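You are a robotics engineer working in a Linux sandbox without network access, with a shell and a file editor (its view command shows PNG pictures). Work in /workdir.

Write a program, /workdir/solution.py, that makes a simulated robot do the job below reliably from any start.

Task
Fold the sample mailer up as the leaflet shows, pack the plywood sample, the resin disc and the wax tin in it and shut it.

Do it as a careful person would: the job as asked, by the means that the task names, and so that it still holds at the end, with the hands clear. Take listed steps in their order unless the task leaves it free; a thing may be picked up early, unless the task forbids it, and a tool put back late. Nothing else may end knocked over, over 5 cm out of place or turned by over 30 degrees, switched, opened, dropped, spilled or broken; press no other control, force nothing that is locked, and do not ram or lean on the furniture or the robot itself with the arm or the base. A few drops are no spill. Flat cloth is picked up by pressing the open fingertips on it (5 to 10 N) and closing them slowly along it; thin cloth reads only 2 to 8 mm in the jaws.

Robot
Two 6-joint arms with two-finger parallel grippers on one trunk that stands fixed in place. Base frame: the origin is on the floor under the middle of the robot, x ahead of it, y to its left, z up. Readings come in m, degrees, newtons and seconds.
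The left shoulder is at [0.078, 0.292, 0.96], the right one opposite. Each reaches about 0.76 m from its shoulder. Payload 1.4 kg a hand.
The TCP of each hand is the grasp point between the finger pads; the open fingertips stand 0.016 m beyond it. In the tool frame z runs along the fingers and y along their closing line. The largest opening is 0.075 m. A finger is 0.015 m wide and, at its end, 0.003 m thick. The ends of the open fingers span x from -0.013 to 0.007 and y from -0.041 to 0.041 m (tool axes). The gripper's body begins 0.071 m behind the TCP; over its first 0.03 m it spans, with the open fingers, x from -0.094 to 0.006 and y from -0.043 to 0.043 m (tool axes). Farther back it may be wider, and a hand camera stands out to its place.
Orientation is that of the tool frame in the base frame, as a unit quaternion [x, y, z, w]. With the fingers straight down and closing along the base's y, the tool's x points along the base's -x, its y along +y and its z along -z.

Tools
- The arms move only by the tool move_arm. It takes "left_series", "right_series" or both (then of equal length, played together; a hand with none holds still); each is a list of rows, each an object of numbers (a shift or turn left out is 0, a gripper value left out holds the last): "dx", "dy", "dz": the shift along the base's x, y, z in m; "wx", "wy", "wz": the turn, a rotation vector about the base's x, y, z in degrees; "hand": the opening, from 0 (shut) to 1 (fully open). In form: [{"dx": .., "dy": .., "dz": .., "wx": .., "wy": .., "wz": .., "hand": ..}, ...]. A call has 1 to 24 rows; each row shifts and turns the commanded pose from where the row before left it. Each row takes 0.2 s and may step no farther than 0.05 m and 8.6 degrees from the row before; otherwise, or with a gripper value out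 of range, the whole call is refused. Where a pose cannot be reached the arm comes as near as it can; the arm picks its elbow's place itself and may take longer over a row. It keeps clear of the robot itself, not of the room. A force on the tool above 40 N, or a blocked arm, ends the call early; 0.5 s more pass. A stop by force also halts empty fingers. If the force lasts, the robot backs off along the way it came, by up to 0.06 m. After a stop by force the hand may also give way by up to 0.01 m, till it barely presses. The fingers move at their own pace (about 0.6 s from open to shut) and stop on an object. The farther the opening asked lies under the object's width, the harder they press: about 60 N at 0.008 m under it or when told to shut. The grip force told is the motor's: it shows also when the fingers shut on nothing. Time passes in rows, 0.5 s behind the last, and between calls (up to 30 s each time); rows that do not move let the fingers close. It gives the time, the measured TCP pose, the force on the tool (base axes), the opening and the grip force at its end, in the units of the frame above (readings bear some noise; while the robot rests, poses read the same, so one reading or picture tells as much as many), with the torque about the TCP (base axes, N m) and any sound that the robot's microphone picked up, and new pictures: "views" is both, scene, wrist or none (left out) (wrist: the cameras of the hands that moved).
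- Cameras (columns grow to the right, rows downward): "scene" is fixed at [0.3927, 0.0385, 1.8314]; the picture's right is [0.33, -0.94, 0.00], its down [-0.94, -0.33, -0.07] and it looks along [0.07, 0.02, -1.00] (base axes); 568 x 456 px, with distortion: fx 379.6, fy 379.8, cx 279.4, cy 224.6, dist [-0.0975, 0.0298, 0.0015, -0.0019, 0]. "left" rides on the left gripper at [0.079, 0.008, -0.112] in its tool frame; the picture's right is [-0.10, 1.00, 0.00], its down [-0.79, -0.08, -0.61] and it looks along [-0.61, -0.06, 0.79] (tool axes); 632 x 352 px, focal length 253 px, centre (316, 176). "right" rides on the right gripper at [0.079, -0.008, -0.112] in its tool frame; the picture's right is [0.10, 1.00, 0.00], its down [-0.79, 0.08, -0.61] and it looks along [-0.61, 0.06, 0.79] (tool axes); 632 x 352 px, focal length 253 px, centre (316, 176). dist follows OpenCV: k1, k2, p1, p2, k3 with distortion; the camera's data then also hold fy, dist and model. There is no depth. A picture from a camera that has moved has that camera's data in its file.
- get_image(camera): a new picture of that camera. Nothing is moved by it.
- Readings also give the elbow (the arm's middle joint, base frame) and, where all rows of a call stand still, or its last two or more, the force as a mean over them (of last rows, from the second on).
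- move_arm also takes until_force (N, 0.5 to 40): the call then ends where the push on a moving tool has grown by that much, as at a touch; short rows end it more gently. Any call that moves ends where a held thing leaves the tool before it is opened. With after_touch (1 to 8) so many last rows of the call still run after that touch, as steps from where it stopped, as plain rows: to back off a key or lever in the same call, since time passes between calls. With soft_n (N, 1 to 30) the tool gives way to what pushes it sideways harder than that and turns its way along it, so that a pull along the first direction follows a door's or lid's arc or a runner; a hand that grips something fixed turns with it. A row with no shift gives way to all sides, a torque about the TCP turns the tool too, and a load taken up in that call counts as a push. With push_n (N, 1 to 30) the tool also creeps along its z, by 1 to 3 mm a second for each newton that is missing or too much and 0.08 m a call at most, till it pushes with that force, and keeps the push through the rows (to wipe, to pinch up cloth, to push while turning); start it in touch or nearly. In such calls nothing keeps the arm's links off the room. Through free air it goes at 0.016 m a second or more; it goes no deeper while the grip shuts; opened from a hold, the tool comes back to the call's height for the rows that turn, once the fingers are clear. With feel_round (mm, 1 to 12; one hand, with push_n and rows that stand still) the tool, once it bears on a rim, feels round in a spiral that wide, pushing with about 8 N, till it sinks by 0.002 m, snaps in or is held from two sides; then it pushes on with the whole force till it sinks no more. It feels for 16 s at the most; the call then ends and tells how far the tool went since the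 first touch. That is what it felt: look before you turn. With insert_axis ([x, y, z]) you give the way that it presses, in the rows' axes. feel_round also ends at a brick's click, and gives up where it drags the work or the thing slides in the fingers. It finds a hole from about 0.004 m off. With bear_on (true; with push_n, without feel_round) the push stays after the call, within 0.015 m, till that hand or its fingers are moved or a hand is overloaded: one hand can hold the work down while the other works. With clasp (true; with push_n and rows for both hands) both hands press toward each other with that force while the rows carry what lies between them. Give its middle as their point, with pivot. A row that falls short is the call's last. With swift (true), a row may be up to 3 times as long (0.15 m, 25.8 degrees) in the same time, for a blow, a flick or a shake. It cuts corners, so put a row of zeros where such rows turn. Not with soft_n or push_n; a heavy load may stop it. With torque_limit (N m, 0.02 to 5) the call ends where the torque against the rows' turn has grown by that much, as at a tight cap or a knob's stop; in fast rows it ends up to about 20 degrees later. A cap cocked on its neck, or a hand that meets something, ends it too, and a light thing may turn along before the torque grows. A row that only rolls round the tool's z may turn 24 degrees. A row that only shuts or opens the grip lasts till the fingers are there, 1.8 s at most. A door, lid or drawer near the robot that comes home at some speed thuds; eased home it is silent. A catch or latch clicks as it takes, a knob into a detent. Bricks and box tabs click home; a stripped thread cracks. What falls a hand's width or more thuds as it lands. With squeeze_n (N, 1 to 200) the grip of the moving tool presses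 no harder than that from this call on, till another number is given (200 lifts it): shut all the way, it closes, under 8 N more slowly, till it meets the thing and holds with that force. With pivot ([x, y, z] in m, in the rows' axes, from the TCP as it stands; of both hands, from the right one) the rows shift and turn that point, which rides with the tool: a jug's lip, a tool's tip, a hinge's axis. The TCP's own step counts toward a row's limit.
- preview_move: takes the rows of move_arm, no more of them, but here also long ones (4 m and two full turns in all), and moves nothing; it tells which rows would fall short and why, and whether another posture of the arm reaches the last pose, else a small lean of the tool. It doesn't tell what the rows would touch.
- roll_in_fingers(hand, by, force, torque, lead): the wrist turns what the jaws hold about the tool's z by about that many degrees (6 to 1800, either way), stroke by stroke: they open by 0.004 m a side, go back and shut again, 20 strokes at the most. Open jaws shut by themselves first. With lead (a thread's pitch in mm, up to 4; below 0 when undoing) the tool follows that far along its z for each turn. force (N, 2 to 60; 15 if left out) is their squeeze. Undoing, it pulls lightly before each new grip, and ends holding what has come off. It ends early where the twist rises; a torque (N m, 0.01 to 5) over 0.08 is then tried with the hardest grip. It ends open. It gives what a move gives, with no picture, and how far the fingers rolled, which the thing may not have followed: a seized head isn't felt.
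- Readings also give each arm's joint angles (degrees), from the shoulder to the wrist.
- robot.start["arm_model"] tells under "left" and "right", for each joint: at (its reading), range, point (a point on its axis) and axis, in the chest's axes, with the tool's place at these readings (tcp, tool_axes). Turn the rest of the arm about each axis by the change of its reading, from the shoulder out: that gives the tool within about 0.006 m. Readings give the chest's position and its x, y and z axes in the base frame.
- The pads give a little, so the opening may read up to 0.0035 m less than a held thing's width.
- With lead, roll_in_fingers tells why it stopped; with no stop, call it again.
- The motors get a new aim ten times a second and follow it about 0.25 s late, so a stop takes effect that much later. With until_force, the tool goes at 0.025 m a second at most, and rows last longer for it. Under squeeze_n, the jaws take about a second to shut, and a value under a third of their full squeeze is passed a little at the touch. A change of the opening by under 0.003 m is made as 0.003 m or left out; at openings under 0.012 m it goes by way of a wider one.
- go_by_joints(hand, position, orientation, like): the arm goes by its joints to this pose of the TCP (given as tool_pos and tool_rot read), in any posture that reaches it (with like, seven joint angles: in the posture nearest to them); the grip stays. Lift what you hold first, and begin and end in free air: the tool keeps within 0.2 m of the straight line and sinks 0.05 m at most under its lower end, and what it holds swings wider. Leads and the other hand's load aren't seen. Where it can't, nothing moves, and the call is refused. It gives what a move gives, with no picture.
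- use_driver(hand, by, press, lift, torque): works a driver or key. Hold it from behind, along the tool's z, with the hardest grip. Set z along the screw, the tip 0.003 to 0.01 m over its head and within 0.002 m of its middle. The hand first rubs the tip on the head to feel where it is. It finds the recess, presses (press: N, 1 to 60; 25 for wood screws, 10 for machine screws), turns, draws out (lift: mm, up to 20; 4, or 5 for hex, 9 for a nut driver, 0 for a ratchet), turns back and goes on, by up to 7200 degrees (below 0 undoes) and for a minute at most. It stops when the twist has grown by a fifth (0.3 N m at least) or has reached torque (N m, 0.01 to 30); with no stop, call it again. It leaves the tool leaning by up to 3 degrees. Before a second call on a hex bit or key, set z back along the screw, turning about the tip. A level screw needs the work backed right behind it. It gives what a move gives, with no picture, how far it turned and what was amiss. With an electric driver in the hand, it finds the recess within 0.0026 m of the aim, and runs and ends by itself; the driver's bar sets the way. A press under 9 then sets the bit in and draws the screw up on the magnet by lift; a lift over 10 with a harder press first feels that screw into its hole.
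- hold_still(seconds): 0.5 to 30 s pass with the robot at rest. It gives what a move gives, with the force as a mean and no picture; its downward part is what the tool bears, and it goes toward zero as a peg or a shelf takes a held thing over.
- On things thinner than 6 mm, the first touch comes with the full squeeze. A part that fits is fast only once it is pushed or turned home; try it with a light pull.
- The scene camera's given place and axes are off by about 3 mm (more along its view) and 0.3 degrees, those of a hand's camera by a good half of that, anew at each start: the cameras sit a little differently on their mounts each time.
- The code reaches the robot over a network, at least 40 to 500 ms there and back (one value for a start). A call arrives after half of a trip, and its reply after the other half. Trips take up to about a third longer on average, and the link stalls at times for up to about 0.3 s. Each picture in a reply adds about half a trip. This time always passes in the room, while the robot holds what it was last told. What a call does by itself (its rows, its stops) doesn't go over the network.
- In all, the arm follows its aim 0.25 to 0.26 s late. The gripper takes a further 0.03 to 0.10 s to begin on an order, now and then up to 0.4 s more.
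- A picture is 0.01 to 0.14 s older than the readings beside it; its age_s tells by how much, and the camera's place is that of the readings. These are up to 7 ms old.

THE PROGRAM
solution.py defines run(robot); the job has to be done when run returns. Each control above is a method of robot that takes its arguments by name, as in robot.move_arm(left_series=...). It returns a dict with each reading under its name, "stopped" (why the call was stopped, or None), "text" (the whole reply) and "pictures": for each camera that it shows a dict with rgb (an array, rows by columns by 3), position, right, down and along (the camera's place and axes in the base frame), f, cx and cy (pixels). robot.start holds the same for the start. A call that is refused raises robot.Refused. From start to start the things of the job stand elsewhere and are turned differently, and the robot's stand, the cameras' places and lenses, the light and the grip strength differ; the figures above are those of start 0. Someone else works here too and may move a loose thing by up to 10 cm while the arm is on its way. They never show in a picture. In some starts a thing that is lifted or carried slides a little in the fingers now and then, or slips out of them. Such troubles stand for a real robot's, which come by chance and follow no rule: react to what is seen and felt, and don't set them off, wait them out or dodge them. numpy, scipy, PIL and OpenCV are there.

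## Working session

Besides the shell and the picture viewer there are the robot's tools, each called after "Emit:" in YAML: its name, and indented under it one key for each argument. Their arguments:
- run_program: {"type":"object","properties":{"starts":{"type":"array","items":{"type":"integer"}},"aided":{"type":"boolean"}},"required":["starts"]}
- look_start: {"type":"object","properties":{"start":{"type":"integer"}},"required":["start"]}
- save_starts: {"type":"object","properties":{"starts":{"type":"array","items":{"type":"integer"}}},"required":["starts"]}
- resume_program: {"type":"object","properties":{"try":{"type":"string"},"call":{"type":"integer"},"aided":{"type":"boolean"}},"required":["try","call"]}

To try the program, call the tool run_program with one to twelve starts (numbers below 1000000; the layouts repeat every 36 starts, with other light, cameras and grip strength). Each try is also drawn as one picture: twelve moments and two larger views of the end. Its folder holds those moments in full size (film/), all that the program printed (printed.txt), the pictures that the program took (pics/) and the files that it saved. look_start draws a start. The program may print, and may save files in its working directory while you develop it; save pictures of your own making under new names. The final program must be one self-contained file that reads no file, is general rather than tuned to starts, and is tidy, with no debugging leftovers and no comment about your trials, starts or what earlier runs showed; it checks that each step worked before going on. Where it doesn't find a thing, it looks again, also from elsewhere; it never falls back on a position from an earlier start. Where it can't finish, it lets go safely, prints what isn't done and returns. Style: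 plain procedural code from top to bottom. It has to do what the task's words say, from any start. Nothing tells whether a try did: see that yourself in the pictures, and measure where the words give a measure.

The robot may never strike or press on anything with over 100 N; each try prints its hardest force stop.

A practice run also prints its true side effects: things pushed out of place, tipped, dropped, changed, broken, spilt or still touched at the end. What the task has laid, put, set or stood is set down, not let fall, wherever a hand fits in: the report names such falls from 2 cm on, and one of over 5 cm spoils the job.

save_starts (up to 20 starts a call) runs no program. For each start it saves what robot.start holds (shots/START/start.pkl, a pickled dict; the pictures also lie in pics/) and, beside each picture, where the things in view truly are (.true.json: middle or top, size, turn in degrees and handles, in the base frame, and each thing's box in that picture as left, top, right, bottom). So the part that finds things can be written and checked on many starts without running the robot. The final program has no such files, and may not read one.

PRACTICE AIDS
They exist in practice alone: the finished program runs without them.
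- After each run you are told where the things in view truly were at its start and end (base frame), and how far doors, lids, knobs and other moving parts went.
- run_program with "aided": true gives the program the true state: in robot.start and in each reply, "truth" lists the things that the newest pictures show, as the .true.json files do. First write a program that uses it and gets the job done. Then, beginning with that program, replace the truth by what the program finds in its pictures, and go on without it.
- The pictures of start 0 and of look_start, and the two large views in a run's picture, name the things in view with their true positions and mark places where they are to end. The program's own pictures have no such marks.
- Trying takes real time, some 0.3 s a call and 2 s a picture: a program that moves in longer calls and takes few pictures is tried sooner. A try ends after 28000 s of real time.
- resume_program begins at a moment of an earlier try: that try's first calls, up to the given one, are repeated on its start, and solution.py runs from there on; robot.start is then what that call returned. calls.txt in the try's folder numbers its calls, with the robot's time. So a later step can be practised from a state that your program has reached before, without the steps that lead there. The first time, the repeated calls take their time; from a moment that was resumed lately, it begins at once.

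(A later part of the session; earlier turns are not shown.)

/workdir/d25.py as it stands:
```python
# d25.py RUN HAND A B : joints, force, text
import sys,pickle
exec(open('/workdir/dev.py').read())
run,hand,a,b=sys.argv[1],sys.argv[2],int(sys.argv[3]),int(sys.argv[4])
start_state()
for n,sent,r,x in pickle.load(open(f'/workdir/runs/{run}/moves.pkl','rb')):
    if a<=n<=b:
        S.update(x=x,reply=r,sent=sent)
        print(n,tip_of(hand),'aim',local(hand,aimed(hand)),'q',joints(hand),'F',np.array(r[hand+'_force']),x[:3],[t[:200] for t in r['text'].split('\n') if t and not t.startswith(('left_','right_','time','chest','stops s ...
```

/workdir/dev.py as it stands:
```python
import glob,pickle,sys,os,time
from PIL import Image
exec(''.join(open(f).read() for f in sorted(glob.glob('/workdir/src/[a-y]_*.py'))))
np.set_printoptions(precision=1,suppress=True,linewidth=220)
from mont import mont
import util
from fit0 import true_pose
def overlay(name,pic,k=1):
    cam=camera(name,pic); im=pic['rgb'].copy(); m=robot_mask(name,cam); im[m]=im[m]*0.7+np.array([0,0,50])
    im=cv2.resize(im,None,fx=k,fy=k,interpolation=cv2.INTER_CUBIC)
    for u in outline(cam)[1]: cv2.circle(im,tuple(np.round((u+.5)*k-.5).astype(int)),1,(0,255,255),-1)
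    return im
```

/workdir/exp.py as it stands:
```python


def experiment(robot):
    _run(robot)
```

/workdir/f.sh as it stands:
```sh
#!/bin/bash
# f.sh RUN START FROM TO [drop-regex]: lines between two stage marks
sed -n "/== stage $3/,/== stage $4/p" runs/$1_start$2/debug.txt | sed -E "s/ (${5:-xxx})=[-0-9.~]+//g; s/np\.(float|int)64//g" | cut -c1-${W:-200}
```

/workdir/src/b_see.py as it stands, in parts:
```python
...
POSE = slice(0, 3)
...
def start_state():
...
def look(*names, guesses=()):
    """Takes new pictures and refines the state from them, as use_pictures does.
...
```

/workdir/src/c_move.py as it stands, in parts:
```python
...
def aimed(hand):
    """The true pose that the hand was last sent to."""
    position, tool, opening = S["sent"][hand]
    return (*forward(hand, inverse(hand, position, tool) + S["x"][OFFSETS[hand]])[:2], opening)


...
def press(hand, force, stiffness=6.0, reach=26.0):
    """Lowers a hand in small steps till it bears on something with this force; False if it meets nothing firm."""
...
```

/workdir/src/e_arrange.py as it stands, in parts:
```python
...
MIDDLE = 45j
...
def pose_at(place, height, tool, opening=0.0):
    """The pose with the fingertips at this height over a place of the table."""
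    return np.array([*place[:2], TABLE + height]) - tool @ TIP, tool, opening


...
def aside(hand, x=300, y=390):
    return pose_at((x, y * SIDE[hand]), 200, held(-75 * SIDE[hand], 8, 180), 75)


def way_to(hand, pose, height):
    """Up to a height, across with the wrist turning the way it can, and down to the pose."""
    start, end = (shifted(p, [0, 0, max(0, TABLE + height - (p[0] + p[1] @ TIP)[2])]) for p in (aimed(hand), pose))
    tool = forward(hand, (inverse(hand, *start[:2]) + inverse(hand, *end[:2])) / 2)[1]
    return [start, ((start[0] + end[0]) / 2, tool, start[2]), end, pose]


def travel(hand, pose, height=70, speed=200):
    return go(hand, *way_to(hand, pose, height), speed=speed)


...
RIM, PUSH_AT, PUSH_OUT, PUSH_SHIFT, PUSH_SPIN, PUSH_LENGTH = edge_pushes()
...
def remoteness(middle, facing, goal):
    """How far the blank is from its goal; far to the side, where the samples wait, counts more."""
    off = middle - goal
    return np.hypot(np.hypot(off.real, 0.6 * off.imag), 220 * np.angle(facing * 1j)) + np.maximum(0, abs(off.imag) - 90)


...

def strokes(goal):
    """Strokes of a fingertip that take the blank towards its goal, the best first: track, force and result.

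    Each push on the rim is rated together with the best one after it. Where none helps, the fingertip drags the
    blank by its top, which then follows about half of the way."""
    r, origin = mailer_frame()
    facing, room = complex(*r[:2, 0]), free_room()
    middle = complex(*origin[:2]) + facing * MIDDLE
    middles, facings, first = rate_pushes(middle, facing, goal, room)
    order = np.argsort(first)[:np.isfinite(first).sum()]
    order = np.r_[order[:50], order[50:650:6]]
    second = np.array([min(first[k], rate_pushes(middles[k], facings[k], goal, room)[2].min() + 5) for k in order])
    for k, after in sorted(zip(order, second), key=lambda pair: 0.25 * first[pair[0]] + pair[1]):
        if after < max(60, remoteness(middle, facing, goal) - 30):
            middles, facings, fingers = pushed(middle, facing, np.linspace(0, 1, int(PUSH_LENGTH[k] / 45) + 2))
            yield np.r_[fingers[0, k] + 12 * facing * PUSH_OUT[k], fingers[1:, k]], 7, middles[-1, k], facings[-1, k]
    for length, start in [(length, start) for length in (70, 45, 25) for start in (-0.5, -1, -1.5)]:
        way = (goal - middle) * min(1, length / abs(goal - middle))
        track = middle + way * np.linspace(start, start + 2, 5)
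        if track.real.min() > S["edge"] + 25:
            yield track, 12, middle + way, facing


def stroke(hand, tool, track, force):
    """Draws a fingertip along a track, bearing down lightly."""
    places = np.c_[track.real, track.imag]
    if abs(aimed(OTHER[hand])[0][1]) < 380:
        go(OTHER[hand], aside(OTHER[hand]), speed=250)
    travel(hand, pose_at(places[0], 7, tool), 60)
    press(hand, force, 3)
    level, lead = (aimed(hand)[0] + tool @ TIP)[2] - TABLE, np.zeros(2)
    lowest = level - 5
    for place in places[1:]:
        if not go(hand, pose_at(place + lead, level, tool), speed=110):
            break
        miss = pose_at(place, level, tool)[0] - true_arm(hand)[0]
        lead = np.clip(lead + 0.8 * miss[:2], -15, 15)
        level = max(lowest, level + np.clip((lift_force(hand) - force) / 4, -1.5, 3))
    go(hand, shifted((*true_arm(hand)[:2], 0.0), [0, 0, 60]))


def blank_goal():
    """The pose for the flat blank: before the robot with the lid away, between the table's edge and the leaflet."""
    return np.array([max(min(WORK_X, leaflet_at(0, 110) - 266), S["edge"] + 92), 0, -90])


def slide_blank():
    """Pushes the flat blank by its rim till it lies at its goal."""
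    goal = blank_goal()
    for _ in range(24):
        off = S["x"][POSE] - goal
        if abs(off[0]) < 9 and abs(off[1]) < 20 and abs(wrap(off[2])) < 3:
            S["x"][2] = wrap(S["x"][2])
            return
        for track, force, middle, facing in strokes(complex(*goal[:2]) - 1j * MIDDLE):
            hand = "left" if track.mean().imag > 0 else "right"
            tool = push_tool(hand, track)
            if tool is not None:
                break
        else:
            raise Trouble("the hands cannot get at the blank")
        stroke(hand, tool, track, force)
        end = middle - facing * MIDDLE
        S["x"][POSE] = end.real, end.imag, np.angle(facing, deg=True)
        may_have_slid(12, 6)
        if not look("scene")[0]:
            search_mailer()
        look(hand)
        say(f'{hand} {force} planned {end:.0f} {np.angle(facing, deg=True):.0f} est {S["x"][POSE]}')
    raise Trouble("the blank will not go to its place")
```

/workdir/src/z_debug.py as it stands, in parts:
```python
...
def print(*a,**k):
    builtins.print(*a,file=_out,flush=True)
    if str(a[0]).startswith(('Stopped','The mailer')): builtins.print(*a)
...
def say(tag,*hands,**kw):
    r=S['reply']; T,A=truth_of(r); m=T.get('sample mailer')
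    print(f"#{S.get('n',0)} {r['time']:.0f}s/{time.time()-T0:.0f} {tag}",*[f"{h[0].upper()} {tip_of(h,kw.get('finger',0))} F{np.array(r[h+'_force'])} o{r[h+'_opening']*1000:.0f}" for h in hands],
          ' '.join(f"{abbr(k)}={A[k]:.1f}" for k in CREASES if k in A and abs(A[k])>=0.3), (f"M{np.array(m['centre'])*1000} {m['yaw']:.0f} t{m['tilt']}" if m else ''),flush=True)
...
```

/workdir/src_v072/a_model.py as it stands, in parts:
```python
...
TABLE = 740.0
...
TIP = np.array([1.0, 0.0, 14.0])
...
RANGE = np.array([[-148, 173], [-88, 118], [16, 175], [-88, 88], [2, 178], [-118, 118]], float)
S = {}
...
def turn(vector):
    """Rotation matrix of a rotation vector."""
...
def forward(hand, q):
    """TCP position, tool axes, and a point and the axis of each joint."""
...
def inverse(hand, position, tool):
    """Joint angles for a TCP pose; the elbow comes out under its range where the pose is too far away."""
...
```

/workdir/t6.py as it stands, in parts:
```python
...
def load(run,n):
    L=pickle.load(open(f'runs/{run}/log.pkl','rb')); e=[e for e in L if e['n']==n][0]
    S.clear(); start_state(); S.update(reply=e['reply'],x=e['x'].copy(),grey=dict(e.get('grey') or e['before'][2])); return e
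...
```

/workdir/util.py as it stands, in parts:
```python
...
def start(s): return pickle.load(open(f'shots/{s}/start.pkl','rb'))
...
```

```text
truly, at the start (base frame, m): sample mailer middle [0.374, 0.014, 0.741], turned -62.0 degrees; plywood sample middle [0.359, -0.232, 0.749], turned -110.0 degrees; sample mailer inside top [0.377, 0.016, 0.743], turned -62.0 degrees; resin disc middle [0.596, -0.117, 0.748], turned 12.0 degrees; wax tin middle [0.599, 0.298, 0.749], turned 83.0 degrees; sample mailer right front ear middle [0.362, -0.122, 0.741], turned to -0.0 degrees (shut 90.0, open 0.0); sample mailer left wall top middle [0.299, 0.156, 0.741], turned to -0.0 degrees (shut 90.0, open 0.0); sample mailer left inner wall middle [0.285, 0.183, 0.741], turned to -0.0 degrees (shut 90.0, open 0.0); sample mailer right wall top middle [0.448, -0.127, 0.741], turned to -0.0 degrees (shut 90.0, open 0.0); sample mailer right outer wall middle [0.433, -0.099, 0.741], turned to -0.0 degrees (shut 90.0, open 0.0); sample mailer left outer wall middle [0.315, 0.127, 0.741], turned to -0.0 degrees (shut 90.0, open 0.0); sample mailer right inner wall middle [0.463, -0.155, 0.741], turned to -0.0 degrees (shut 90.0, open 0.0); sample mailer left back ear middle [0.386, 0.15, 0.741], turned to 0.0 degrees (shut 90.0, open 0.0); sample mailer left front ear middle [0.255, 0.081, 0.741], turned to -0.0 degrees (shut 90.0, open 0.0); sample mailer front wall middle [0.307, -0.021, 0.741], turned to 0.0 degrees (shut 90.0, open 0.0); sample mailer right back ear middle [0.493, -0.053, 0.741], turned to 0.0 degrees (shut 90.0, open 0.0)
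truly, at the end (base frame, m): sample mailer left wall top middle [0.408, 0.093, 0.799], turned to 94.3 degrees (shut 90.0, open 0.0); sample mailer right wall top middle [0.409, -0.097, 0.799], turned to 94.4 degrees (shut 90.0, open 0.0); sample mailer left outer wall middle [0.408, 0.096, 0.771], turned to 89.5 degrees (shut 90.0, open 0.0); sample mailer right outer wall middle [0.409, -0.101, 0.771], turned to 89.5 degrees (shut 90.0, open 0.0); sample mailer left lid wing middle [0.409, 0.084, 0.777], turned to 93.4 degrees (shut 90.0, open 0.0); sample mailer right inner wall middle [0.409, -0.094, 0.771], turned to 84.8 degrees (shut 90.0, open 0.0); sample mailer lid middle [0.409, -0.002, 0.797], turned to 91.5 degrees (shut 90.0, open 0.0); sample mailer front wall middle [0.361, -0.002, 0.77], turned to 89.1 degrees (shut 90.0, open 0.0)
truly, parts that move: sample mailer right front ear turns from 90 (shut) to 0 (open) degrees: -0 at the start, -12.6 to 162.5 on the way, 89.4 at the end; sample mailer left wall top turns from 90 (shut) to 0 (open) degrees: -0 at the start, -0.1 to 152.9 on the way, 94.3 at the end; sample mailer left inner wall turns from 90 (shut) to 0 (open) degrees: -0 at the start, -0.3 to 111.8 on the way, 85 at the end; sample mailer right wall top turns from 90 (shut) to 0 (open) degrees: -0 at the start, -0 to 153.4 on the way, 94.4 at the end; sample mailer right outer wall turns from 90 (shut) to 0 (open) degrees: -0 at the start, -0.2 to 90.4 on the way, 89.5 at the end; sample mailer left outer wall turns from 90 (shut) to 0 (open) degrees: -0 at the start, -0.1 to 90.9 on the way, 89.5 at the end; sample mailer right inner wall turns from 90 (shut) to 0 (open) degrees: -0 at the start, -2.1 to 111.6 on the way, 84.8 at the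 end; sample mailer left back ear turns from 90 (shut) to 0 (open) degrees: 0 at the start, -1 to 146.8 on the way, 89.4 at the end
The mailer is folded, packed and shut.

start 76: the program ran to its end; ended at 989 s after 748 calls; force stops 0; side effects: none; picture: runs/073_start76/film.png
truly, at the start (base frame, m): sample mailer middle [0.355, 0.135, 0.741], turned -102.0 degrees; plywood sample middle [0.463, -0.236, 0.749], turned 150.0 degrees; sample mailer inside top [0.359, 0.134, 0.743], turned -102.0 degrees; resin disc middle [0.385, -0.092, 0.748], turned -145.0 degrees; wax tin middle [0.328, 0.432, 0.749], turned 171.0 degrees; sample mailer left front ear middle [0.308, 0.263, 0.741], turned to -0.0 degrees (shut 90.0, open 0.0); sample mailer left outer wall middle [0.383, 0.259, 0.741], turned to -0.0 degrees (shut 90.0, open 0.0); sample mailer front wall middle [0.282, 0.151, 0.741], turned to 0.0 degrees (shut 90.0, open 0.0); sample mailer left wall top middle [0.389, 0.291, 0.741], turned to -0.0 degrees (shut 90.0, open 0.0); sample mailer left inner wall middle [0.396, 0.322, 0.741], turned to -0.0 degrees (shut 90.0, open 0.0); sample mailer left back ear middle [0.452, 0.231, 0.741], turned to 0.0 degrees (shut 90.0, open 0.0); sample mailer right inner wall middle [0.314, -0.052, 0.741], turned to -0.0 degrees (shut 90.0, open 0.0); sample mailer right wall top middle [0.321, -0.021, 0.741], turned to -0.0 degrees (shut 90.0, open 0.0); sample mailer back wall middle [0.429, 0.119, 0.741], turned to -0.0 degrees (shut 90.0, open 0.0); sample mailer right outer wall middle [0.328, 0.01, 0.741], turned to -0.0 degrees (shut 90.0, open 0.0); sample mailer right front ear middle [0.258, 0.038, 0.741], turned to -0.0 degrees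 (shut 90.0, open 0.0)
truly, at the end (base frame, m): sample mailer left wall top middle [0.389, 0.119, 0.799], turned to 94.6 degrees (shut 90.0, open 0.0); sample mailer right wall top middle [0.407, -0.071, 0.799], turned to 94.6 degrees (shut 90.0, open 0.0); sample mailer left outer wall middle [0.389, 0.122, 0.771], turned to 89.5 degrees (shut 90.0, open 0.0); sample mailer left inner wall middle [0.389, 0.115, 0.771], turned to 84.7 degrees (shut 90.0, open 0.0); sample mailer left lid wing middle [0.392, 0.109, 0.777], turned to 93.3 degrees (shut 90.0, open 0.0); sample mailer right outer wall middle [0.407, -0.074, 0.771], turned to 89.5 degrees (shut 90.0, open 0.0); sample mailer right inner wall middle [0.406, -0.067, 0.771], turned to 84.7 degrees (shut 90.0, open 0.0); sample mailer lid middle [0.398, 0.024, 0.797], turned to 91.4 degrees (shut 90.0, open 0.0); sample mailer front wall middle [0.351, 0.019, 0.77], turned to 89.1 degrees (shut 90.0, open 0.0)
truly, parts that move: sample mailer left front ear turns from 90 (shut) to 0 (open) degrees: -0 at the start, -10.8 to 155 on the way, 89.4 at the end; sample mailer left outer wall turns from 90 (shut) to 0 (open) degrees: -0 at the start, -0.1 to 90.4 on the way, 89.5 at the end; sample mailer front wall turns from 90 (shut) to 0 (open) degrees: 0 at the start, 0 to 140 on the way, 89.1 at the end; sample mailer left wall top turns from 90 (shut) to 0 (open) degrees: -0 at the start, -0.1 to 153.2 on the way, 94.6 at the end; sample mailer left inner wall turns from 90 (shut) to 0 (open) degrees: -0 at the start, -3 to 112 on the way, 84.7 at the end; sample mailer left back ear turns from 90 (shut) to 0 (open) degrees: 0 at the start, -1.1 to 145.1 on the way, 89.4 at the end; sample mailer right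 inner wall turns from 90 (shut) to 0 (open) degrees: -0 at the start, -2 to 111.6 on the way, 84.7 at the end; sample mailer right wall top turns from 90 (shut) to 0 (open) degrees: -0 at the start, -0 to 98.9 on the way, 94.6 at the end
The mailer is folded, packed and shut.

start 82: the program ran to its end; ended at 1165 s after 826 calls; force stops 0; side effects: none; picture: runs/073_start82/film.png
truly, at the start (base frame, m): sample mailer middle [0.499, 0.103, 0.741], turned 24.0 degrees; plywood sample middle [0.321, -0.169, 0.749], turned 120.0 degrees; sample mailer inside top [0.497, 0.107, 0.743], turned 24.0 degrees; resin disc middle [0.443, -0.191, 0.748], turned 29.0 degrees; wax tin middle [0.508, 0.484, 0.749], turned 22.0 degrees; sample mailer left lid wing middle [0.339, 0.195, 0.741], turned to 0.0 degrees (shut 90.0, open 0.0); sample mailer left back ear middle [0.364, 0.124, 0.741], turned to 0.0 degrees (shut 90.0, open 0.0); sample mailer left inner wall middle [0.324, 0.025, 0.741], turned to -0.0 degrees (shut 90.0, open 0.0); sample mailer lid middle [0.437, 0.24, 0.741], turned to -0.0 degrees (shut 90.0, open 0.0); sample mailer left wall top middle [0.353, 0.038, 0.741], turned to -0.0 degrees (shut 90.0, open 0.0); sample mailer left front ear middle [0.424, -0.011, 0.741], turned to -0.0 degrees (shut 90.0, open 0.0); sample mailer back wall middle [0.468, 0.172, 0.741], turned to -0.0 degrees (shut 90.0, open 0.0); sample mailer left outer wall middle [0.382, 0.051, 0.741], turned to -0.0 degrees (shut 90.0, open 0.0); sample mailer tuck flap middle [0.409, 0.304, 0.741], turned to -0.0 degrees (shut 90.0, open 0.0); sample mailer right lid wing middle [0.536, 0.284, 0.741], turned to 0.0 degrees (shut 90.0, open 0.0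); sample mailer right back ear middle [0.573, 0.218, 0.741], turned to 0.0 degrees (shut 90.0, open 0.0)
truly, at the end (base frame, m): sample mailer right wall top middle [0.389, -0.102, 0.799], turned to 94.6 degrees (shut 90.0, open 0.0); sample mailer left wall top middle [0.391, 0.089, 0.799], turned to 94.0 degrees (shut 90.0, open 0.0); sample mailer right outer wall middle [0.389, -0.105, 0.771], turned to 89.5 degrees (shut 90.0, open 0.0); sample mailer left outer wall middle [0.391, 0.092, 0.771], turned to 89.5 degrees (shut 90.0, open 0.0); sample mailer right inner wall middle [0.389, -0.098, 0.771], turned to 84.7 degrees (shut 90.0, open 0.0); sample mailer left inner wall middle [0.391, 0.085, 0.771], turned to 85.3 degrees (shut 90.0, open 0.0); sample mailer left lid wing middle [0.392, 0.079, 0.777], turned to 94.4 degrees (shut 90.0, open 0.0); sample mailer lid middle [0.39, -0.007, 0.797], turned to 91.4 degrees (shut 90.0, open 0.0); sample mailer front wall middle [0.343, -0.006, 0.77], turned to 89.1 degrees (shut 90.0, open 0.0)
truly, parts that move: sample mailer left lid wing turns from 90 (shut) to 0 (open) degrees: 0 at the start, 0 to 163.4 on the way, 94.4 at the end; sample mailer left back ear turns from 90 (shut) to 0 (open) degrees: 0 at the start, -1.1 to 148 on the way, 89.4 at the end; sample mailer left inner wall turns from 90 (shut) to 0 (open) degrees: -0 at the start, -0 to 111.9 on the way, 85.3 at the end; sample mailer lid turns from 90 (shut) to 0 (open) degrees: -0 at the start, -15.2 to 91.5 on the way, 91.4 at the end; sample mailer left wall top turns from 90 (shut) to 0 (open) degrees: -0 at the start, -0.1 to 150 on the way, 94 at the end; sample mailer left front ear turns from 90 (shut) to 0 (open) degrees: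 -0 at the start, -13.4 to 163 on the way, 89.4 at the end; sample mailer back wall turns from 90 (shut) to 0 (open) degrees: -0 at the start, -0.8 to 91.5 on the way, 91.3 at the end; sample mailer left outer wall turns from 90 (shut) to 0 (open) degrees: -0 at the start, -0.2 to 90.8 on the way, 89.5 at the end
The mailer is folded, packed and shut.
```

```bash
cd /workdir; rm -rf src_v073; cp -r src src_v073; for d in runs/073_start*; do echo "== $d"; grep -h "TROUBLE\|!!\|sought\|BLOCKED\|blocked" $d/debug.txt | grep -v "heard: click'\]" | cut -c1-170 | head -8; grep "true " $d/debug.txt | tail -1 | cut -c1-140; grep "shut \[" $d/debug.txt | cut -c1-60; done
```

```text
== runs/073_start125
   !! 89 ['right hand out of reach, approached as far as the arm can: row 2 (row 2: joint 4 at its end (1 is at the shoulder); short by 0.005 m and 2.0 degrees)']
   !! 103 ['right hand out of reach, approached as far as the arm can: row 1 (row 1: joint 4 at its end (1 is at the shoulder); short by 0.004 m and 3.0 degrees)']
   !! 108 ['right hand out of reach, approached as far as the arm can: row 2 (row 2: joint 4 at its end (1 is at the shoulder); short by 0.007 m and 4.0 degrees)']
   !! 121 ['right hand out of reach, approached as far as the arm can: row 1 (row 1: joint 4 at its end (1 is at the shoulder); short by 0.003 m and 2.0 degrees)']
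   !! 126 ['right hand out of reach, approached as far as the arm can: row 2 (row 2: joint 4 at its end (1 is at the shoulder); short by 0.006 m and 3.0 degrees)']
   !! 139 ['right hand out of reach, approached as far as the arm can: row 2 (row 2: joint 4 at its end (1 is at the shoulder); short by 0.009 m and 8.0 degrees)']
    sought [ 466.7    3.1 -140.1] [102.9] near [ 426.   -13.  -119.1] [0.]
   true ply [426. -38. 752.] y90 t0 res [444.  69. 751.] y70 t0 wax [415.  23. 752.] y-135 t0 | est wax [484. 418.   0.]
#896 1036s/1737 shut [ 99.4 102.6 101.4] front=89.1 back=91.
== runs/073_start143
   !! 52 ['stopped in row 1 (right hand): the held thing left the tool; the commanded pose is now the measured one']
    sought [459.    9.9 -93.6] [57.3  0.  96.9] near [456.6  11.1 -94. ] [67.5 56.4 96.2]
    sought [457.9  10.8 -93.9] [75.1  0. ] near [457.   11.2 -93.9] [75.1 50. ]
    sought [462.4  11.1 -92.6] [74.8  0. ] near [461.1  11.3 -93. ] [68.1  0. ]
   !! 978 ['stopped in row 1 (right hand): the held thing left the tool; the commanded pose is now the measured one']
   true ply [422. -59. 752.] y85 t0 res [448.  47. 751.] y-88 t0 wax [412.   5. 752.] y119 t0 | est wax [533. 469.   0.]
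#992 1428s/2340 shut [ 99.7 103.4 107.1] front=89.1 back=91.
== runs/073_start69
   true ply [409. -27. 752.] y89 t0 res [433.  81. 751.] y-120 t0 wax [401.  35. 752.] y16 t0 | est wax [374. 416.   0.]
#753 825s/1505 shut [100.3 102.4 100.6] front=89.1 back=91.3
== runs/073_start76
   true ply [402. -29. 752.] y93 t0 res [412.  80. 751.] y126 t0 wax [385.  33. 752.] y-151 t0 | est wax [352. 418.   0.]
#743 979s/1644 shut [ 99.3 105.6 101.3] front=89.1 back=91.3
== runs/073_start81
   !! 155 ['the right forearm leant on something, up to 5 N']
   !! 156 ['the right forearm leant on something, up to 4 N']
   true ply [426. -39. 752.] y-91 t0 res [446.  66. 751.] y138 t0 wax [410.  20. 752.] y-4 t0 | est wax [438. 440.   0.]
#731 905s/1539 shut [ 99.  102.9 104.5] front=89.1 back=91.3
== runs/073_start82
   true ply [417. -30. 752.] y88 t0 res [449.  75. 751.] y-50 t0 wax [407.  32. 752.] y55 t0 | est wax [512. 490.   0.]
#821 1154s/1855 shut [ 99.4 102.2  99.3] front=89.1 back=91.
== runs/073_start84
   !! 775 ['stopped in row 1 (right hand): the held thing left the tool; the commanded pose is now the measured one']
   true ply [428. -35. 752.] y-89 t0 res [446.  71. 751.] y-83 t0 wax [413.  27. 752.] y31 t0 | est wax [328. 414.   0.]
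#788 987s/1662 shut [ 99.8 104.5 101.3] front=89.1 back=91.3
== runs/073_start88
   !! 820 ['stopped in row 1 (right hand): the held thing left the tool; the commanded pose is now the measured one']
   true ply [423. -36. 752.] y-96 t0 res [453.  72. 751.] y92 t0 wax [422.  28. 752.] y-19 t0 | est wax [323. 413.   0.]
#834 1293s/2040 shut [ 92.9 104.  106.8] front=89.1 lid=91.4
== runs/073_start90
   true ply [414. -28. 752.] y-90 t0 res [436.  80. 751.] y-142 t0 wax [402.  35. 752.] y66 t0 | est wax [334. 404.   0.]
#771 830s/1479 shut [101.4 102.4  99.7] front=89.1 back=91.3
== runs/073_start91
   !! 216 ['the right forearm leant on something, up to 5 N']
   !! 217 ['the right forearm leant on something, up to 4 N']
   !! 633 ['stopped in row 8 (right hand): the held thing left the tool; the commanded pose is now the measured one']
   true ply [439. -42. 752.] y-90 t0 res [460.  63. 751.] y-103 t0 wax [430.  20. 752.] y142 t0 | est wax [323. 412.   0.]
#842 1104s/1795 shut [105.  102.8  97.3] front=89.1 back=91.
== runs/073_start93
    sought [329.5 -24.4  30.5] [106.4] near [325.2 -90.7   4.9] [0.]
   true ply [409. -61. 752.] y87 t0 res [430.  46. 751.] y33 t0 wax [399.   0. 752.] y166 t0 | est wax [256. 465.   0.]
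#852 901s/1641 shut [ 99.8 105.7 103. ] front=89.1 back=91.3
== runs/073_start99
    sought [351.9  23.8  24.1] [103.] near [344.9 -25.5   1.5] [0.]
    sought [350.5   0.3  17.5] [104.5] near [343.8 -43.6  -0.6] [0.]
   !! 852 ['stopped in row 1 (right hand): the held thing left the tool; the commanded pose is now the measured one']
   true ply [427. -46. 752.] y-95 t0 res [450.  69. 751.] y-27 t0 wax [429.  13. 752.] y6 t0 | est wax [336. 405.   0.]
#866 1048s/1823 shut [ 99.5  95.4 102. ] front=89.1 back=91.
```

View /workdir/runs/073_start69/film.png

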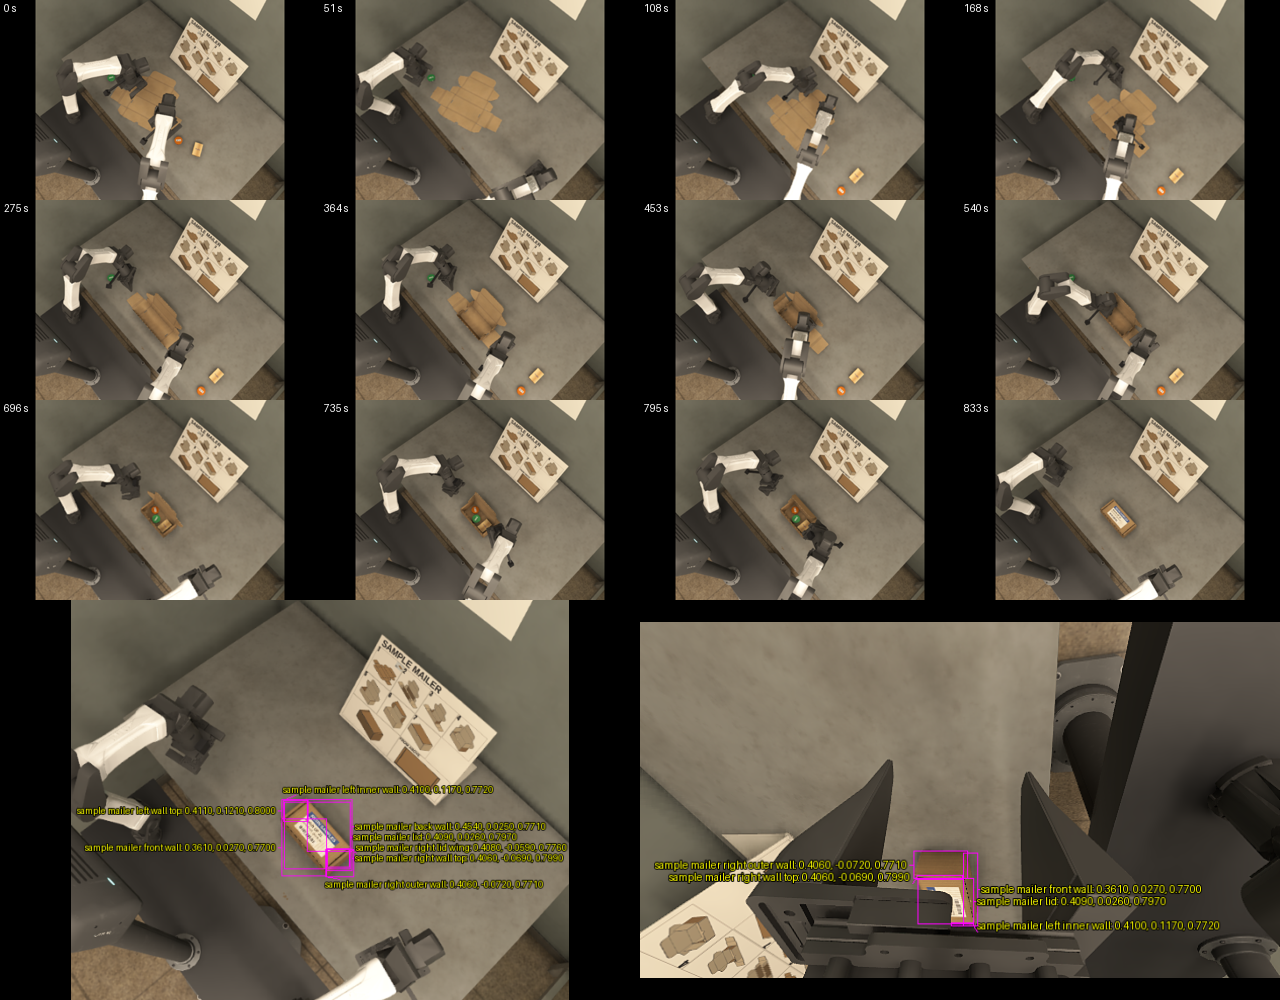

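```bash
cd /workdir && ./f.sh 073 143 0 1 | cut -c1-150 | head -40; grep -n -B3 -A3 "sought" runs/073_start143/debug.txt | sed -E "s/ (L[A-Z]+|R[A-Z]+)=[-0-9.~]+//g" | cut -c1-150 | head -40
```

```text
    == stage 0
    edge 358.0
#19 19s/31 surveyed  M[571. 182. 741.] 110 t0
   est  [576.5 181.9 110. ] 
   true ply [ 702. -190.  749.] y-7 t0 res [ 579. -193.  748.] y-15 t0 wax [532. 460. 749.] y81 t0 | est ply [ 688. -211.  -78.] res [ 585. -192.    0
#21 24s/36 see resin disc 0.74 [ 586. -187.    0.] was [ 585. -192.    0.] grasp 72 31  M[571. 182. 741.] 110 t0
#25 31s/44 lifted resin disc at 7.0 R [-347.7  117.5   33.3] F[-0.2  0.3 -2.3] o43  M[571. 182. 741.] 110 t0
#35 46s/63 parked resin disc [ 423. -410.   90.] R [-504.4  348.3   56.9] F[ 4.1 -0.8 -2.2] o64  M[571. 182. 741.] 110 t0
#37 49s/68 see plywood sample 0.73 [ 708. -183.   -8.] was [ 688. -211.  -78.] grasp 12 40  M[571. 182. 741.] 110 t0
#42 61s/81 see plywood sample 0.83 [ 595.9 -202.3   -2. ] was [ 589.9 -204.3   -8. ] grasp 82 31  M[571. 182. 741.] 110 t0
#47 72s/93 see plywood sample 0.86 [ 480.9 -228.8   13. ] was [ 477.9 -223.8   -2. ] grasp 88 31  M[571. 182. 741.] 110 t0
#51 79s/101 lifted plywood sample at 9.3 R [-352.4  231.8   37.6] F[ 1.3 -0.4 -2.8] o45  M[571. 182. 741.] 110 t0
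   !! 52 ['stopped in row 1 (right hand): the held thing left the tool; the commanded pose is now the measured one']
#59 92s/121 see plywood sample 0.87 [ 483. -231.   20.] was [ 484. -233.   22.] grasp -68 31  M[571. 182. 741.] 110 t0
#63 99s/131 lifted plywood sample at 7.2 R [-356.2  229.7   32.7] F[-2.  -0.9 -1.2] o44  M[571. 182. 741.] 110 t0
#73 113s/155 parked plywood sample [ 543. -410.   90.] R [-545.3  234.7   57.2] F[ 0.1 -1.  -3.1] o65  M[571. 182. 741.] 110 t0
#87 130s/188 left 7 planned 553+109j 158 est [559.8  92.4 151.3]  M[557.  90. 742.] 151 t0
#103 153s/228 right 7 planned 567+7j -160 est [ 579.3   32.2 -172.2]  M[573.  24. 742.] -173 t0
#114 168s/252 right 7 planned 566-13j -147 est [ 576.1  -18.9 -151.4]  M[569. -28. 742.] -152 t0
#124 180s/269 right 7 planned 575-28j -147 est [ 579.2  -25.7 -148.1]  M[572. -34. 742.] -149 t0
#135 193s/289 right 7 planned 579-30j -146 est [ 579.3  -26.5 -147.8]  M[572. -35. 742.] -148 t0
#146 206s/312 right 7 planned 579-31j -145 est [ 579.3  -27.3 -147.5]  M[572. -36. 742.] -148 t0
#156 218s/328 right 7 planned 579-32j -145 est [ 580.1  -30.3 -146.4]  M[573. -39. 742.] -147 t0
#166 230s/345 right 7 planned 580-35j -144 est [ 581.4  -32.2 -145.3]  M[574. -41. 742.] -146 t0
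#181 252s/376 left 7 planned 503-98j -111 est [ 517.4  -97.9 -119.8]  M[ 509. -105.  742.] -120 t0
#193 270s/399 right 7 planned 482-10j -124 est [ 482.5   -7.7 -126.5]  M[475. -14. 742.] -127 t0
#209 294s/428 left 7 planned 428-3j -92 est [420.6  -6.2 -93.5]  M[413. -11. 742.] -94 t0
   pic 222 right 0.65
#222 311s/447 right 7 planned 437+45j -88 est [434.9  45.  -90.8]  M[427.  40. 742.] -92 t0
#232 325s/462 left 7 planned 446+4j -90 est [443.3   6.3 -88.5]  M[436.   2. 742.] -89 t0
#232 325s/462 placed  M[436.   2. 742.] -89 t0
   est  [443.3   6.3 -88.5] 
   true ply [ 530. -419.  749.] y90 t0 res [ 413. -419.  748.] y-43 t0 wax [532. 460. 749.] y81 t0 | est ply [ 543. -410.   90.] res [ 423. -410.   90
   checkpoint 232
    == stage 1
59-    guess {'back': 0} 33312
60-   pic 328 scene 0.57
61-   pic 328 right 0.0
62:    sought [459.    9.9 -93.6] [57.3  0.  96.9] near [456.6  11.1 -94. ] [67.5 56.4 96.2]
63-#328 459s/664 check back front=29.8 back=20.0 M[452.   4. 757.] -94 t20
64-   est  [456.6  11.1 -94. ] front=29~1
65-   pic 331 right 0.51
66-   pic 333 right 0.5
67-   pic 333 right 0.0
68:    sought [457.9  10.8 -93.9] [75.1  0. ] near [457.   11.2 -93.9] [75.1 50. ]
69-   pic 342 left 0.0
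70-   pic 344 scene 0.68
71-   pic 344 left 0.0
72-   pic 344 left 0.0
73:    sought [462.4  11.1 -92.6] [74.8  0. ] near [461.1  11.3 -93. ] [68.1  0. ]
74-#346 482s/699 wedged L [ 89.6 154.4   5.9] F[ 5.6 -0.3 -1.9] o0 front=30.0 back=21.3 lid=-0.8 M[452.   6. 741.] -94 t0
75-#348 490s/713 lifted L [ 87.3  53.2 103.3] F[ 5.4  2.3 -2.7] o0 front=30.0 back=87.4 lid=4.2 flap=-1.7 M[452.   8. 741.] -93 t0
76-#355 497s/728 check back front=30.0 back=44.7 lid=1.0 M[453.   8. 741.] -94 t0
```

```bash
cd /workdir && ./f.sh 073 125 0 1 | cut -c1-130 | sed -n '14,40p'; ls v/ | head -30
```

```text
#57 66s/99 parked resin disc [ 517. -410.   90.] R [-525.2  244.9   59.3] F[ 0.1  0.2 -2.1] o64  M[541. 167. 741.] 113 t0
#71 80s/126 left 7 planned 523+94j 161 est [532.7  80.  154.3]  M[533.  76. 742.] 155 t0
#88 101s/163 right 7 planned 544-4j -157 est [ 561.8  -13.4 -163.1]  M[564. -18. 742.] -163 t0
   !! 89 ['right hand out of reach, approached as far as the arm can: row 2 (row 2: joint 4 at its end (1 is at the shoulder); sho
   !! 103 ['right hand out of reach, approached as far as the arm can: row 1 (row 1: joint 4 at its end (1 is at the shoulder); sh
#107 118s/189 right 7 planned 547+48j -166 est [ 561.8  -12.9 -163.1]  M[564. -18. 742.] -163 t0
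   !! 108 ['right hand out of reach, approached as far as the arm can: row 2 (row 2: joint 4 at its end (1 is at the shoulder); sh
   !! 121 ['right hand out of reach, approached as far as the arm can: row 1 (row 1: joint 4 at its end (1 is at the shoulder); sh
#125 134s/209 right 7 planned 547+49j -166 est [ 561.7  -13.1 -163.1]  M[564. -18. 742.] -163 t0
   !! 126 ['right hand out of reach, approached as far as the arm can: row 2 (row 2: joint 4 at its end (1 is at the shoulder); sh
   !! 139 ['right hand out of reach, approached as far as the arm can: row 2 (row 2: joint 4 at its end (1 is at the shoulder); sh
#143 151s/231 right 7 planned 547+49j -166 est [ 561.5  -13.4 -163.1]  M[564. -18. 742.] -163 t0
#155 164s/252 right 7 planned 547+48j -166 est [ 545.6   45.7 -164.8]  M[547.  43. 741.] -164 t0
   pic 171 scene 0.0
    sought [ 466.7    3.1 -140.1] [102.9] near [ 426.   -13.  -119.1] [0.]
#172 184s/285 left 7 planned 426-13j -119 est [ 467.1    2.6 -140.1]  M[468.  -1. 742.] -140 t0
#189 201s/315 left 7 planned 398+18j -95 est [387.6  15.8 -96.8]  M[389.  11. 742.] -96 t0
#197 210s/327 left 7 planned 394-19j -90 est [393.2 -16.6 -90.1]  M[395. -21. 742.] -90 t0
#208 222s/341 right 7 planned 400+7j -90 est [399.3   6.2 -90.8]  M[401.   2. 742.] -91 t0
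#208 222s/341 placed  M[401.   2. 742.] -91 t0
   est  [399.3   6.2 -90.8] 
   true ply [ 374. -409.  749.] y90 t0 res [ 513. -410.  748.] y115 t0 wax [481. 420. 749.] y-179 t0 | est ply [ 380. -410.   90.]
   checkpoint 208
    == stage 1
a.png
b.png
blank.npy
c.png
m0.png
m1.png
m2.png
m3.png
ri.npy
```

```bash
cd /workdir && python3 d25.py 073_start125 right 86 91 | cut -c1-125;  python3 d25.py 073_start125 right 102 110 | cut -c1-125; python3 d25.py 073_start125 right 138 146 | cut -c1-125; grep -h "out of reach" runs/07[023]*/debug.txt | sed -E 's/.*\[.(left|right)/\1/; s/approached as far as the arm can//' | cut -c1-130 | head -20; sed -n '50,59p' runs/073_start143/debug.txt | cut -c1-170
```

```text
86 [-59.3 252.7  59.9] aim [-61.4 251.6  60.3] q [  7.8  71.1  35.8  85.1  65.  -18.8] F [-3.9  0.7 -0.8] [532.7  80.  154.3]
89 [122.2 134.2  60.3] aim [ 14.2 262.    7. ] q [  8.5  73.6  29.7  88.1  67.3 -22.5] F [-6.4 -0.7 -0.6] [ 561.8  -13.4 -163
90 [122.2 135.3  60.1] aim [ 14.2 262.    7. ] q [  8.4  73.6  29.6  88.2  67.3 -22.6] F [-4.4 -0.2  0.7] [ 561.8  -13.4 -163
91 [114.8 136.5  55.6] aim [114.7 136.3  55.3] q [  8.4  73.9  29.4  86.4  67.5 -22.8] F [-8.9 -0.3  0.6] [ 561.8  -13.4 -163
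102 [124.  135.4  31.3] aim [122.2 135.3  32.5] q [  8.4  73.4  36.5  81.5  67.6 -22.6] F [ 4.8  0.5 -0.6] [ 561.8  -13.4 -16
103 [118.7 140.2  31.7] aim [ 18.9 217.8  32.9] q [  9.1  77.7  27.2  86.7  69.9 -26.5] F [-5.8 -1.4  1.1] [ 561.8  -13.4 -16
104 [118.6 140.3  31.8] aim [ 18.9 217.8  32.9] q [  9.1  77.7  27.2  86.7  69.9 -26.5] F [-3.5 -0.7  0.4] [ 561.8  -13.4 -16
105 [ 98.8 143.4  81.5] aim [ 97.8 143.6  82.6] q [  9.2  71.1  27.   86.5  70.3 -26.6] F [-6.5 -1.   0.9] [ 561.8  -13.4 -16
108 [ 96.7 149.   80.9] aim [ 14.2 262.    7. ] q [  9.5  72.8  23.3  88.4  72.  -29.7] F [-6.2 -0.7  0.8] [ 561.8  -12.9 -16
109 [ 96.4 148.9  81.1] aim [ 14.2 262.    7. ] q [  9.5  72.8  23.2  88.4  72.  -29.7] F [-4.1  0.1  0. ] [ 561.8  -12.9 -16
110 [ 91.3 149.4  77.4] aim [ 90.3 149.6  77.5] q [  9.6  72.5  24.4  86.4  72.1 -29.6] F [-6.8 -1.5 -0.2] [ 561.8  -12.9 -16
138 [ 85.3 161.2  78.6] aim [ 84.2 161.3  79.4] q [ 11.   66.2  35.3  78.9  77.4 -38.4] F [ 3.3  0.4 -0.1] [ 561.7  -13.1 -16
139 [ 79.4 168.   79.1] aim [ 20.9 217.5  80.9] q [ 12.1  74.1  19.7  87.9  81.2 -44.9] F [-3.2 -0.4  0. ] [ 561.7  -13.1 -16
140 [ 79.2 167.9  79.1] aim [ 20.9 217.5  80.9] q [ 12.1  74.1  19.6  87.9  81.2 -44.9] F [-1.7 -1.2 -0.2] [ 561.7  -13.1 -16
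141 [ 73.1 167.4 135.1] aim [ 72.5 168.  136.6] q [ 12.3  63.3  27.5  84.9  81.6 -45. ] F [-7.  -1.5 -0.4] [ 561.7  -13.1 -16
144 [ 12.7 261.8   9.7] aim [ 14.2 262.    7. ] q [  13.9   81.2   29.2   66.3  112.5 -102.1] F [ 4.2  1.  -0.8] [ 561.5  -13
145 [ 13.8 262.1   5.3] aim [ 14.2 262.    4.4] q [  13.9   81.2   30.1   65.4  112.8 -102.1] F [-8.2 -2.3  2. ] [ 561.5  -13
146 [ 13.7 262.2   4.4] aim [ 14.2 262.    2.7] q [  13.9   81.2   30.4   65.1  112.9 -102.1] F [1.  1.1 1.9] [ 561.5  -13.4 
right hand out of reach, : row 5 (row 5: joint 6 at its end (1 is at the shoulder); short by 0.013 m and 0.0 degrees)']
right hand out of reach, : row 2 (row 2: joint 4 at its end (1 is at the shoulder); short by 0.013 m and 0.0 degrees)']
right hand out of reach, : row 2 (row 2: joint 4 at its end (1 is at the shoulder); short by 0.005 m and 2.0 degrees)']
right hand out of reach, : row 1 (row 1: joint 4 at its end (1 is at the shoulder); short by 0.004 m and 3.0 degrees)']
right hand out of reach, : row 2 (row 2: joint 4 at its end (1 is at the shoulder); short by 0.007 m and 4.0 degrees)']
right hand out of reach, : row 1 (row 1: joint 4 at its end (1 is at the shoulder); short by 0.003 m and 2.0 degrees)']
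right hand out of reach, : row 2 (row 2: joint 4 at its end (1 is at the shoulder); short by 0.006 m and 3.0 degrees)']
right hand out of reach, : row 2 (row 2: joint 4 at its end (1 is at the shoulder); short by 0.009 m and 8.0 degrees)']
   pic 328 scene 0.54
   pic 328 right 0.0
   pic 328 left 0.0
    guess {'back': 0} 31148
   pic 328 scene 0.67
   pic 328 right 0.56
   pic 328 scene 0.59
   pic 328 right 0.0
   pic 328 left 0.0
    guess {'back': 0} 33312
```

```bash
cd /workdir && python3 - <<'E'
p='src/e_arrange.py'; s=open(p).read()
s=s.replace('''    tool = forward(hand, (inverse(hand, *start[:2]) + inverse(hand, *end[:2])) / 2)[1]
    return [start, ((start[0] + end[0]) / 2, tool, start[2]), end, pose]
''','''    places = np.linspace(start[0], end[0], 7)[1:-1]
    angles = np.linspace(inverse(hand, *start[:2]), inverse(hand, *end[:2]), 7)[1:-1]
    return [start, *[(place, forward(hand, q)[1], start[2]) for place, q in zip(places, angles)], end, pose]
''')
s=s.replace('''    travel(hand, pose_at(places[0], 7, tool), 60)
    press(hand, force, 3)
''','''    if not travel(hand, pose_at(places[0], 7, tool), 60):
        travel(hand, aside(hand), 130)
        return
    press(hand, force, 3)
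''')
s=s.replace('''def strokes(goal):''','''def strokes(goal, shortest):''')
s=s.replace('''        if after < max(60, remoteness(middle, facing, goal) - 30):
''','''        if after < max(60, remoteness(middle, facing, goal) - 30) and PUSH_LENGTH[k] > shortest:
''')
s=s.replace('''    goal = blank_goal()
    for _ in range(24):
        off = S["x"][POSE] - goal
''','''    goal, shortest = blank_goal(), 0
    for _ in range(24):
        off = S["x"][POSE] - goal
''')
s=s.replace('''in strokes(complex(*goal[:2]) - 1j * MIDDLE):''','''in strokes(complex(*goal[:2]) - 1j * MIDDLE, shortest):''')
s=s.replace('''        look(hand)
        say(f'{hand} {force} planned''','''        look(hand)
        stalled = np.linalg.norm((S["x"][POSE] - goal - off) * [1, 1, 3]) < 7
        shortest = shortest + 20 if stalled else 0
        say(f'{hand} {force} planned''')
open(p,'w').write(s)
E
./build.sh exp.py; cat > t18.py <<'E'
import sys,pickle
exec(open('/workdir/dev.py').read())
start_state()
M={m[0]:m for m in pickle.load(open('/workdir/runs/073_start125/moves.pkl','rb'))}
class R:
    def move_arm(s,**k):
        for r in k['right_series']:
            s.p=s.p+np.array([r['dx'],r['dy'],r['dz']])*1000; s.t=turn(np.array([r['wx'],r['wy'],r['wz']]))@s.t
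            q=inverse('right',s.p,s.t); s.m.append(round(float(min((q-RANGE[:,0]).min(),(RANGE[:,1]-q).min())),1)); s.z.append(round((s.p+s.t@TIP)[2]-TABLE))
        return dict(S['reply'],stopped=None,text='')
for a,b in ((86,89),(105,108),(123,126)):
    S.update(x=M[b][3],sent=M[b][1],reply=M[a][2],clicks=0); goal=aimed('right'); S['sent']=dict(M[a][1])
    r=R(); r.p,r.t,_=S['sent']['right']; r.m=[]; r.z=[]; S['robot']=r
    travel('right',goal,60); print(r.m,r.z)
E
python3 t18.py; cat t5.py | head -50
```

```text
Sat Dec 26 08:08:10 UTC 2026
[2.0, 0.8, 0.7, 2.0, 0.4, 0.3, 2.0, 0.9, 1.6, 3.8, 3.4, 4.4, 6.8, 7.0, 10.3, 9.4, 11.9, 14.4, 14.5] [63, 61, 60, 59, 59, 59, 59, 59, 59, 60, 59, 59, 59, 59, 59, 59, 59, 33, 6]
[2.0, 1.0, 2.7, 1.5, 3.2, 2.4, 4.8, 5.6, 8.9, 8.5, 9.4, 8.8, 11.6, 14.1, 14.2] [85, 82, 80, 78, 75, 73, 71, 69, 67, 65, 63, 61, 59, 33, 6]
[2.0, 1.7, 3.5, 2.5, 3.5, 3.3, 5.5, 6.2, 8.9, 8.5, 9.4, 7.3, 8.0, 12.9, 14.6] [110, 106, 101, 97, 92, 88, 84, 80, 75, 71, 67, 63, 59, 33, 6]
# offline: parking feasibility and push planning on all layouts
exec(open('dev.py').read())
import warnings; warnings.simplefilter('ignore')
rng=np.random.default_rng(0)
for s in map(int,sys.argv[1:]) if sys.argv[1:] else range(36):
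    st=util.start(s); TT=util.truth(s); S.clear(); start_state(); S.update(reply=st); t0=time.time()
    v=view_of('scene',st['pictures']['scene']); S['edge']={0:305,16:180,3:180,27:180,35:358}.get(s) or find_table_edge([v]); S['leaflet']=find_leaflet(v)
    c,yaw=true_pose(TT); S['x'][POSE]=[*c*1000,yaw]
    S['items']={n:np.array([*np.array(TT[n]['centre'][:2])*1000,TT[n]['yaw']]) for n in SIZE}
    txt=f"{s} edge {S['edge']:.0f} "
    for n,x in zip(SIZE,(0,110,0)):
        g=grasp_for(n,S['items'][n],(PACKING_LEAN[n],15,0,30,40,-15,-28)); txt+=f"{n[:3]} {g and (round(g[0]),g[1])} "
    for n,x in zip(SIZE,(0,110,0)):
        if abs(S['items'][n][1])<350: S['items'][n]=np.array([max(S['edge']+65,380)+x,410*SIDE[HAND_FOR[n]],90])
    goal=np.array([max(min(WORK_X,XS[S['leaflet'][:,abs(YS)<110].any(1)].min(initial=900)-266),S['edge']+92),0,-90]); txt+=f'goal {goal[0]:.0f}'; seq=''
    for k in range(24):
        off=S['x'][POSE]-goal
        if abs(off[0])<9 and abs(off[1])<20 and abs(wrap(off[2]))<3: break
        for track,force,middle,facing in strokes(complex(*goal[:2])-1j*MIDDLE):
            hand="left" if track.mean().imag>0 else "right"
            if push_tool(hand,track) is not None: break
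        else: seq+=' STUCK'; break
        e=middle-facing*MIDDLE; end=(e.real,e.imag,np.angle(facing,deg=True)); track=np.c_[track.real,track.imag]; hand=hand if force==7 else 'D'
        d=np.array(end)-S['x'][POSE]; d[2]=wrap(d[2]); L=np.linalg.norm(np.diff(track,axis=0),axis=1).sum()
        seq+=f" {hand[0]}{L:.0f}"
        S['x'][POSE]=np.array(end)+rng.normal(size=3)*[2+L*.04,2+L*.04,.7+L*.015]
    print(txt,'yaw',round(yaw),'n',k,seq,S['x'][POSE]-goal,f'{time.time()-t0:.0f}s',flush=True)
```

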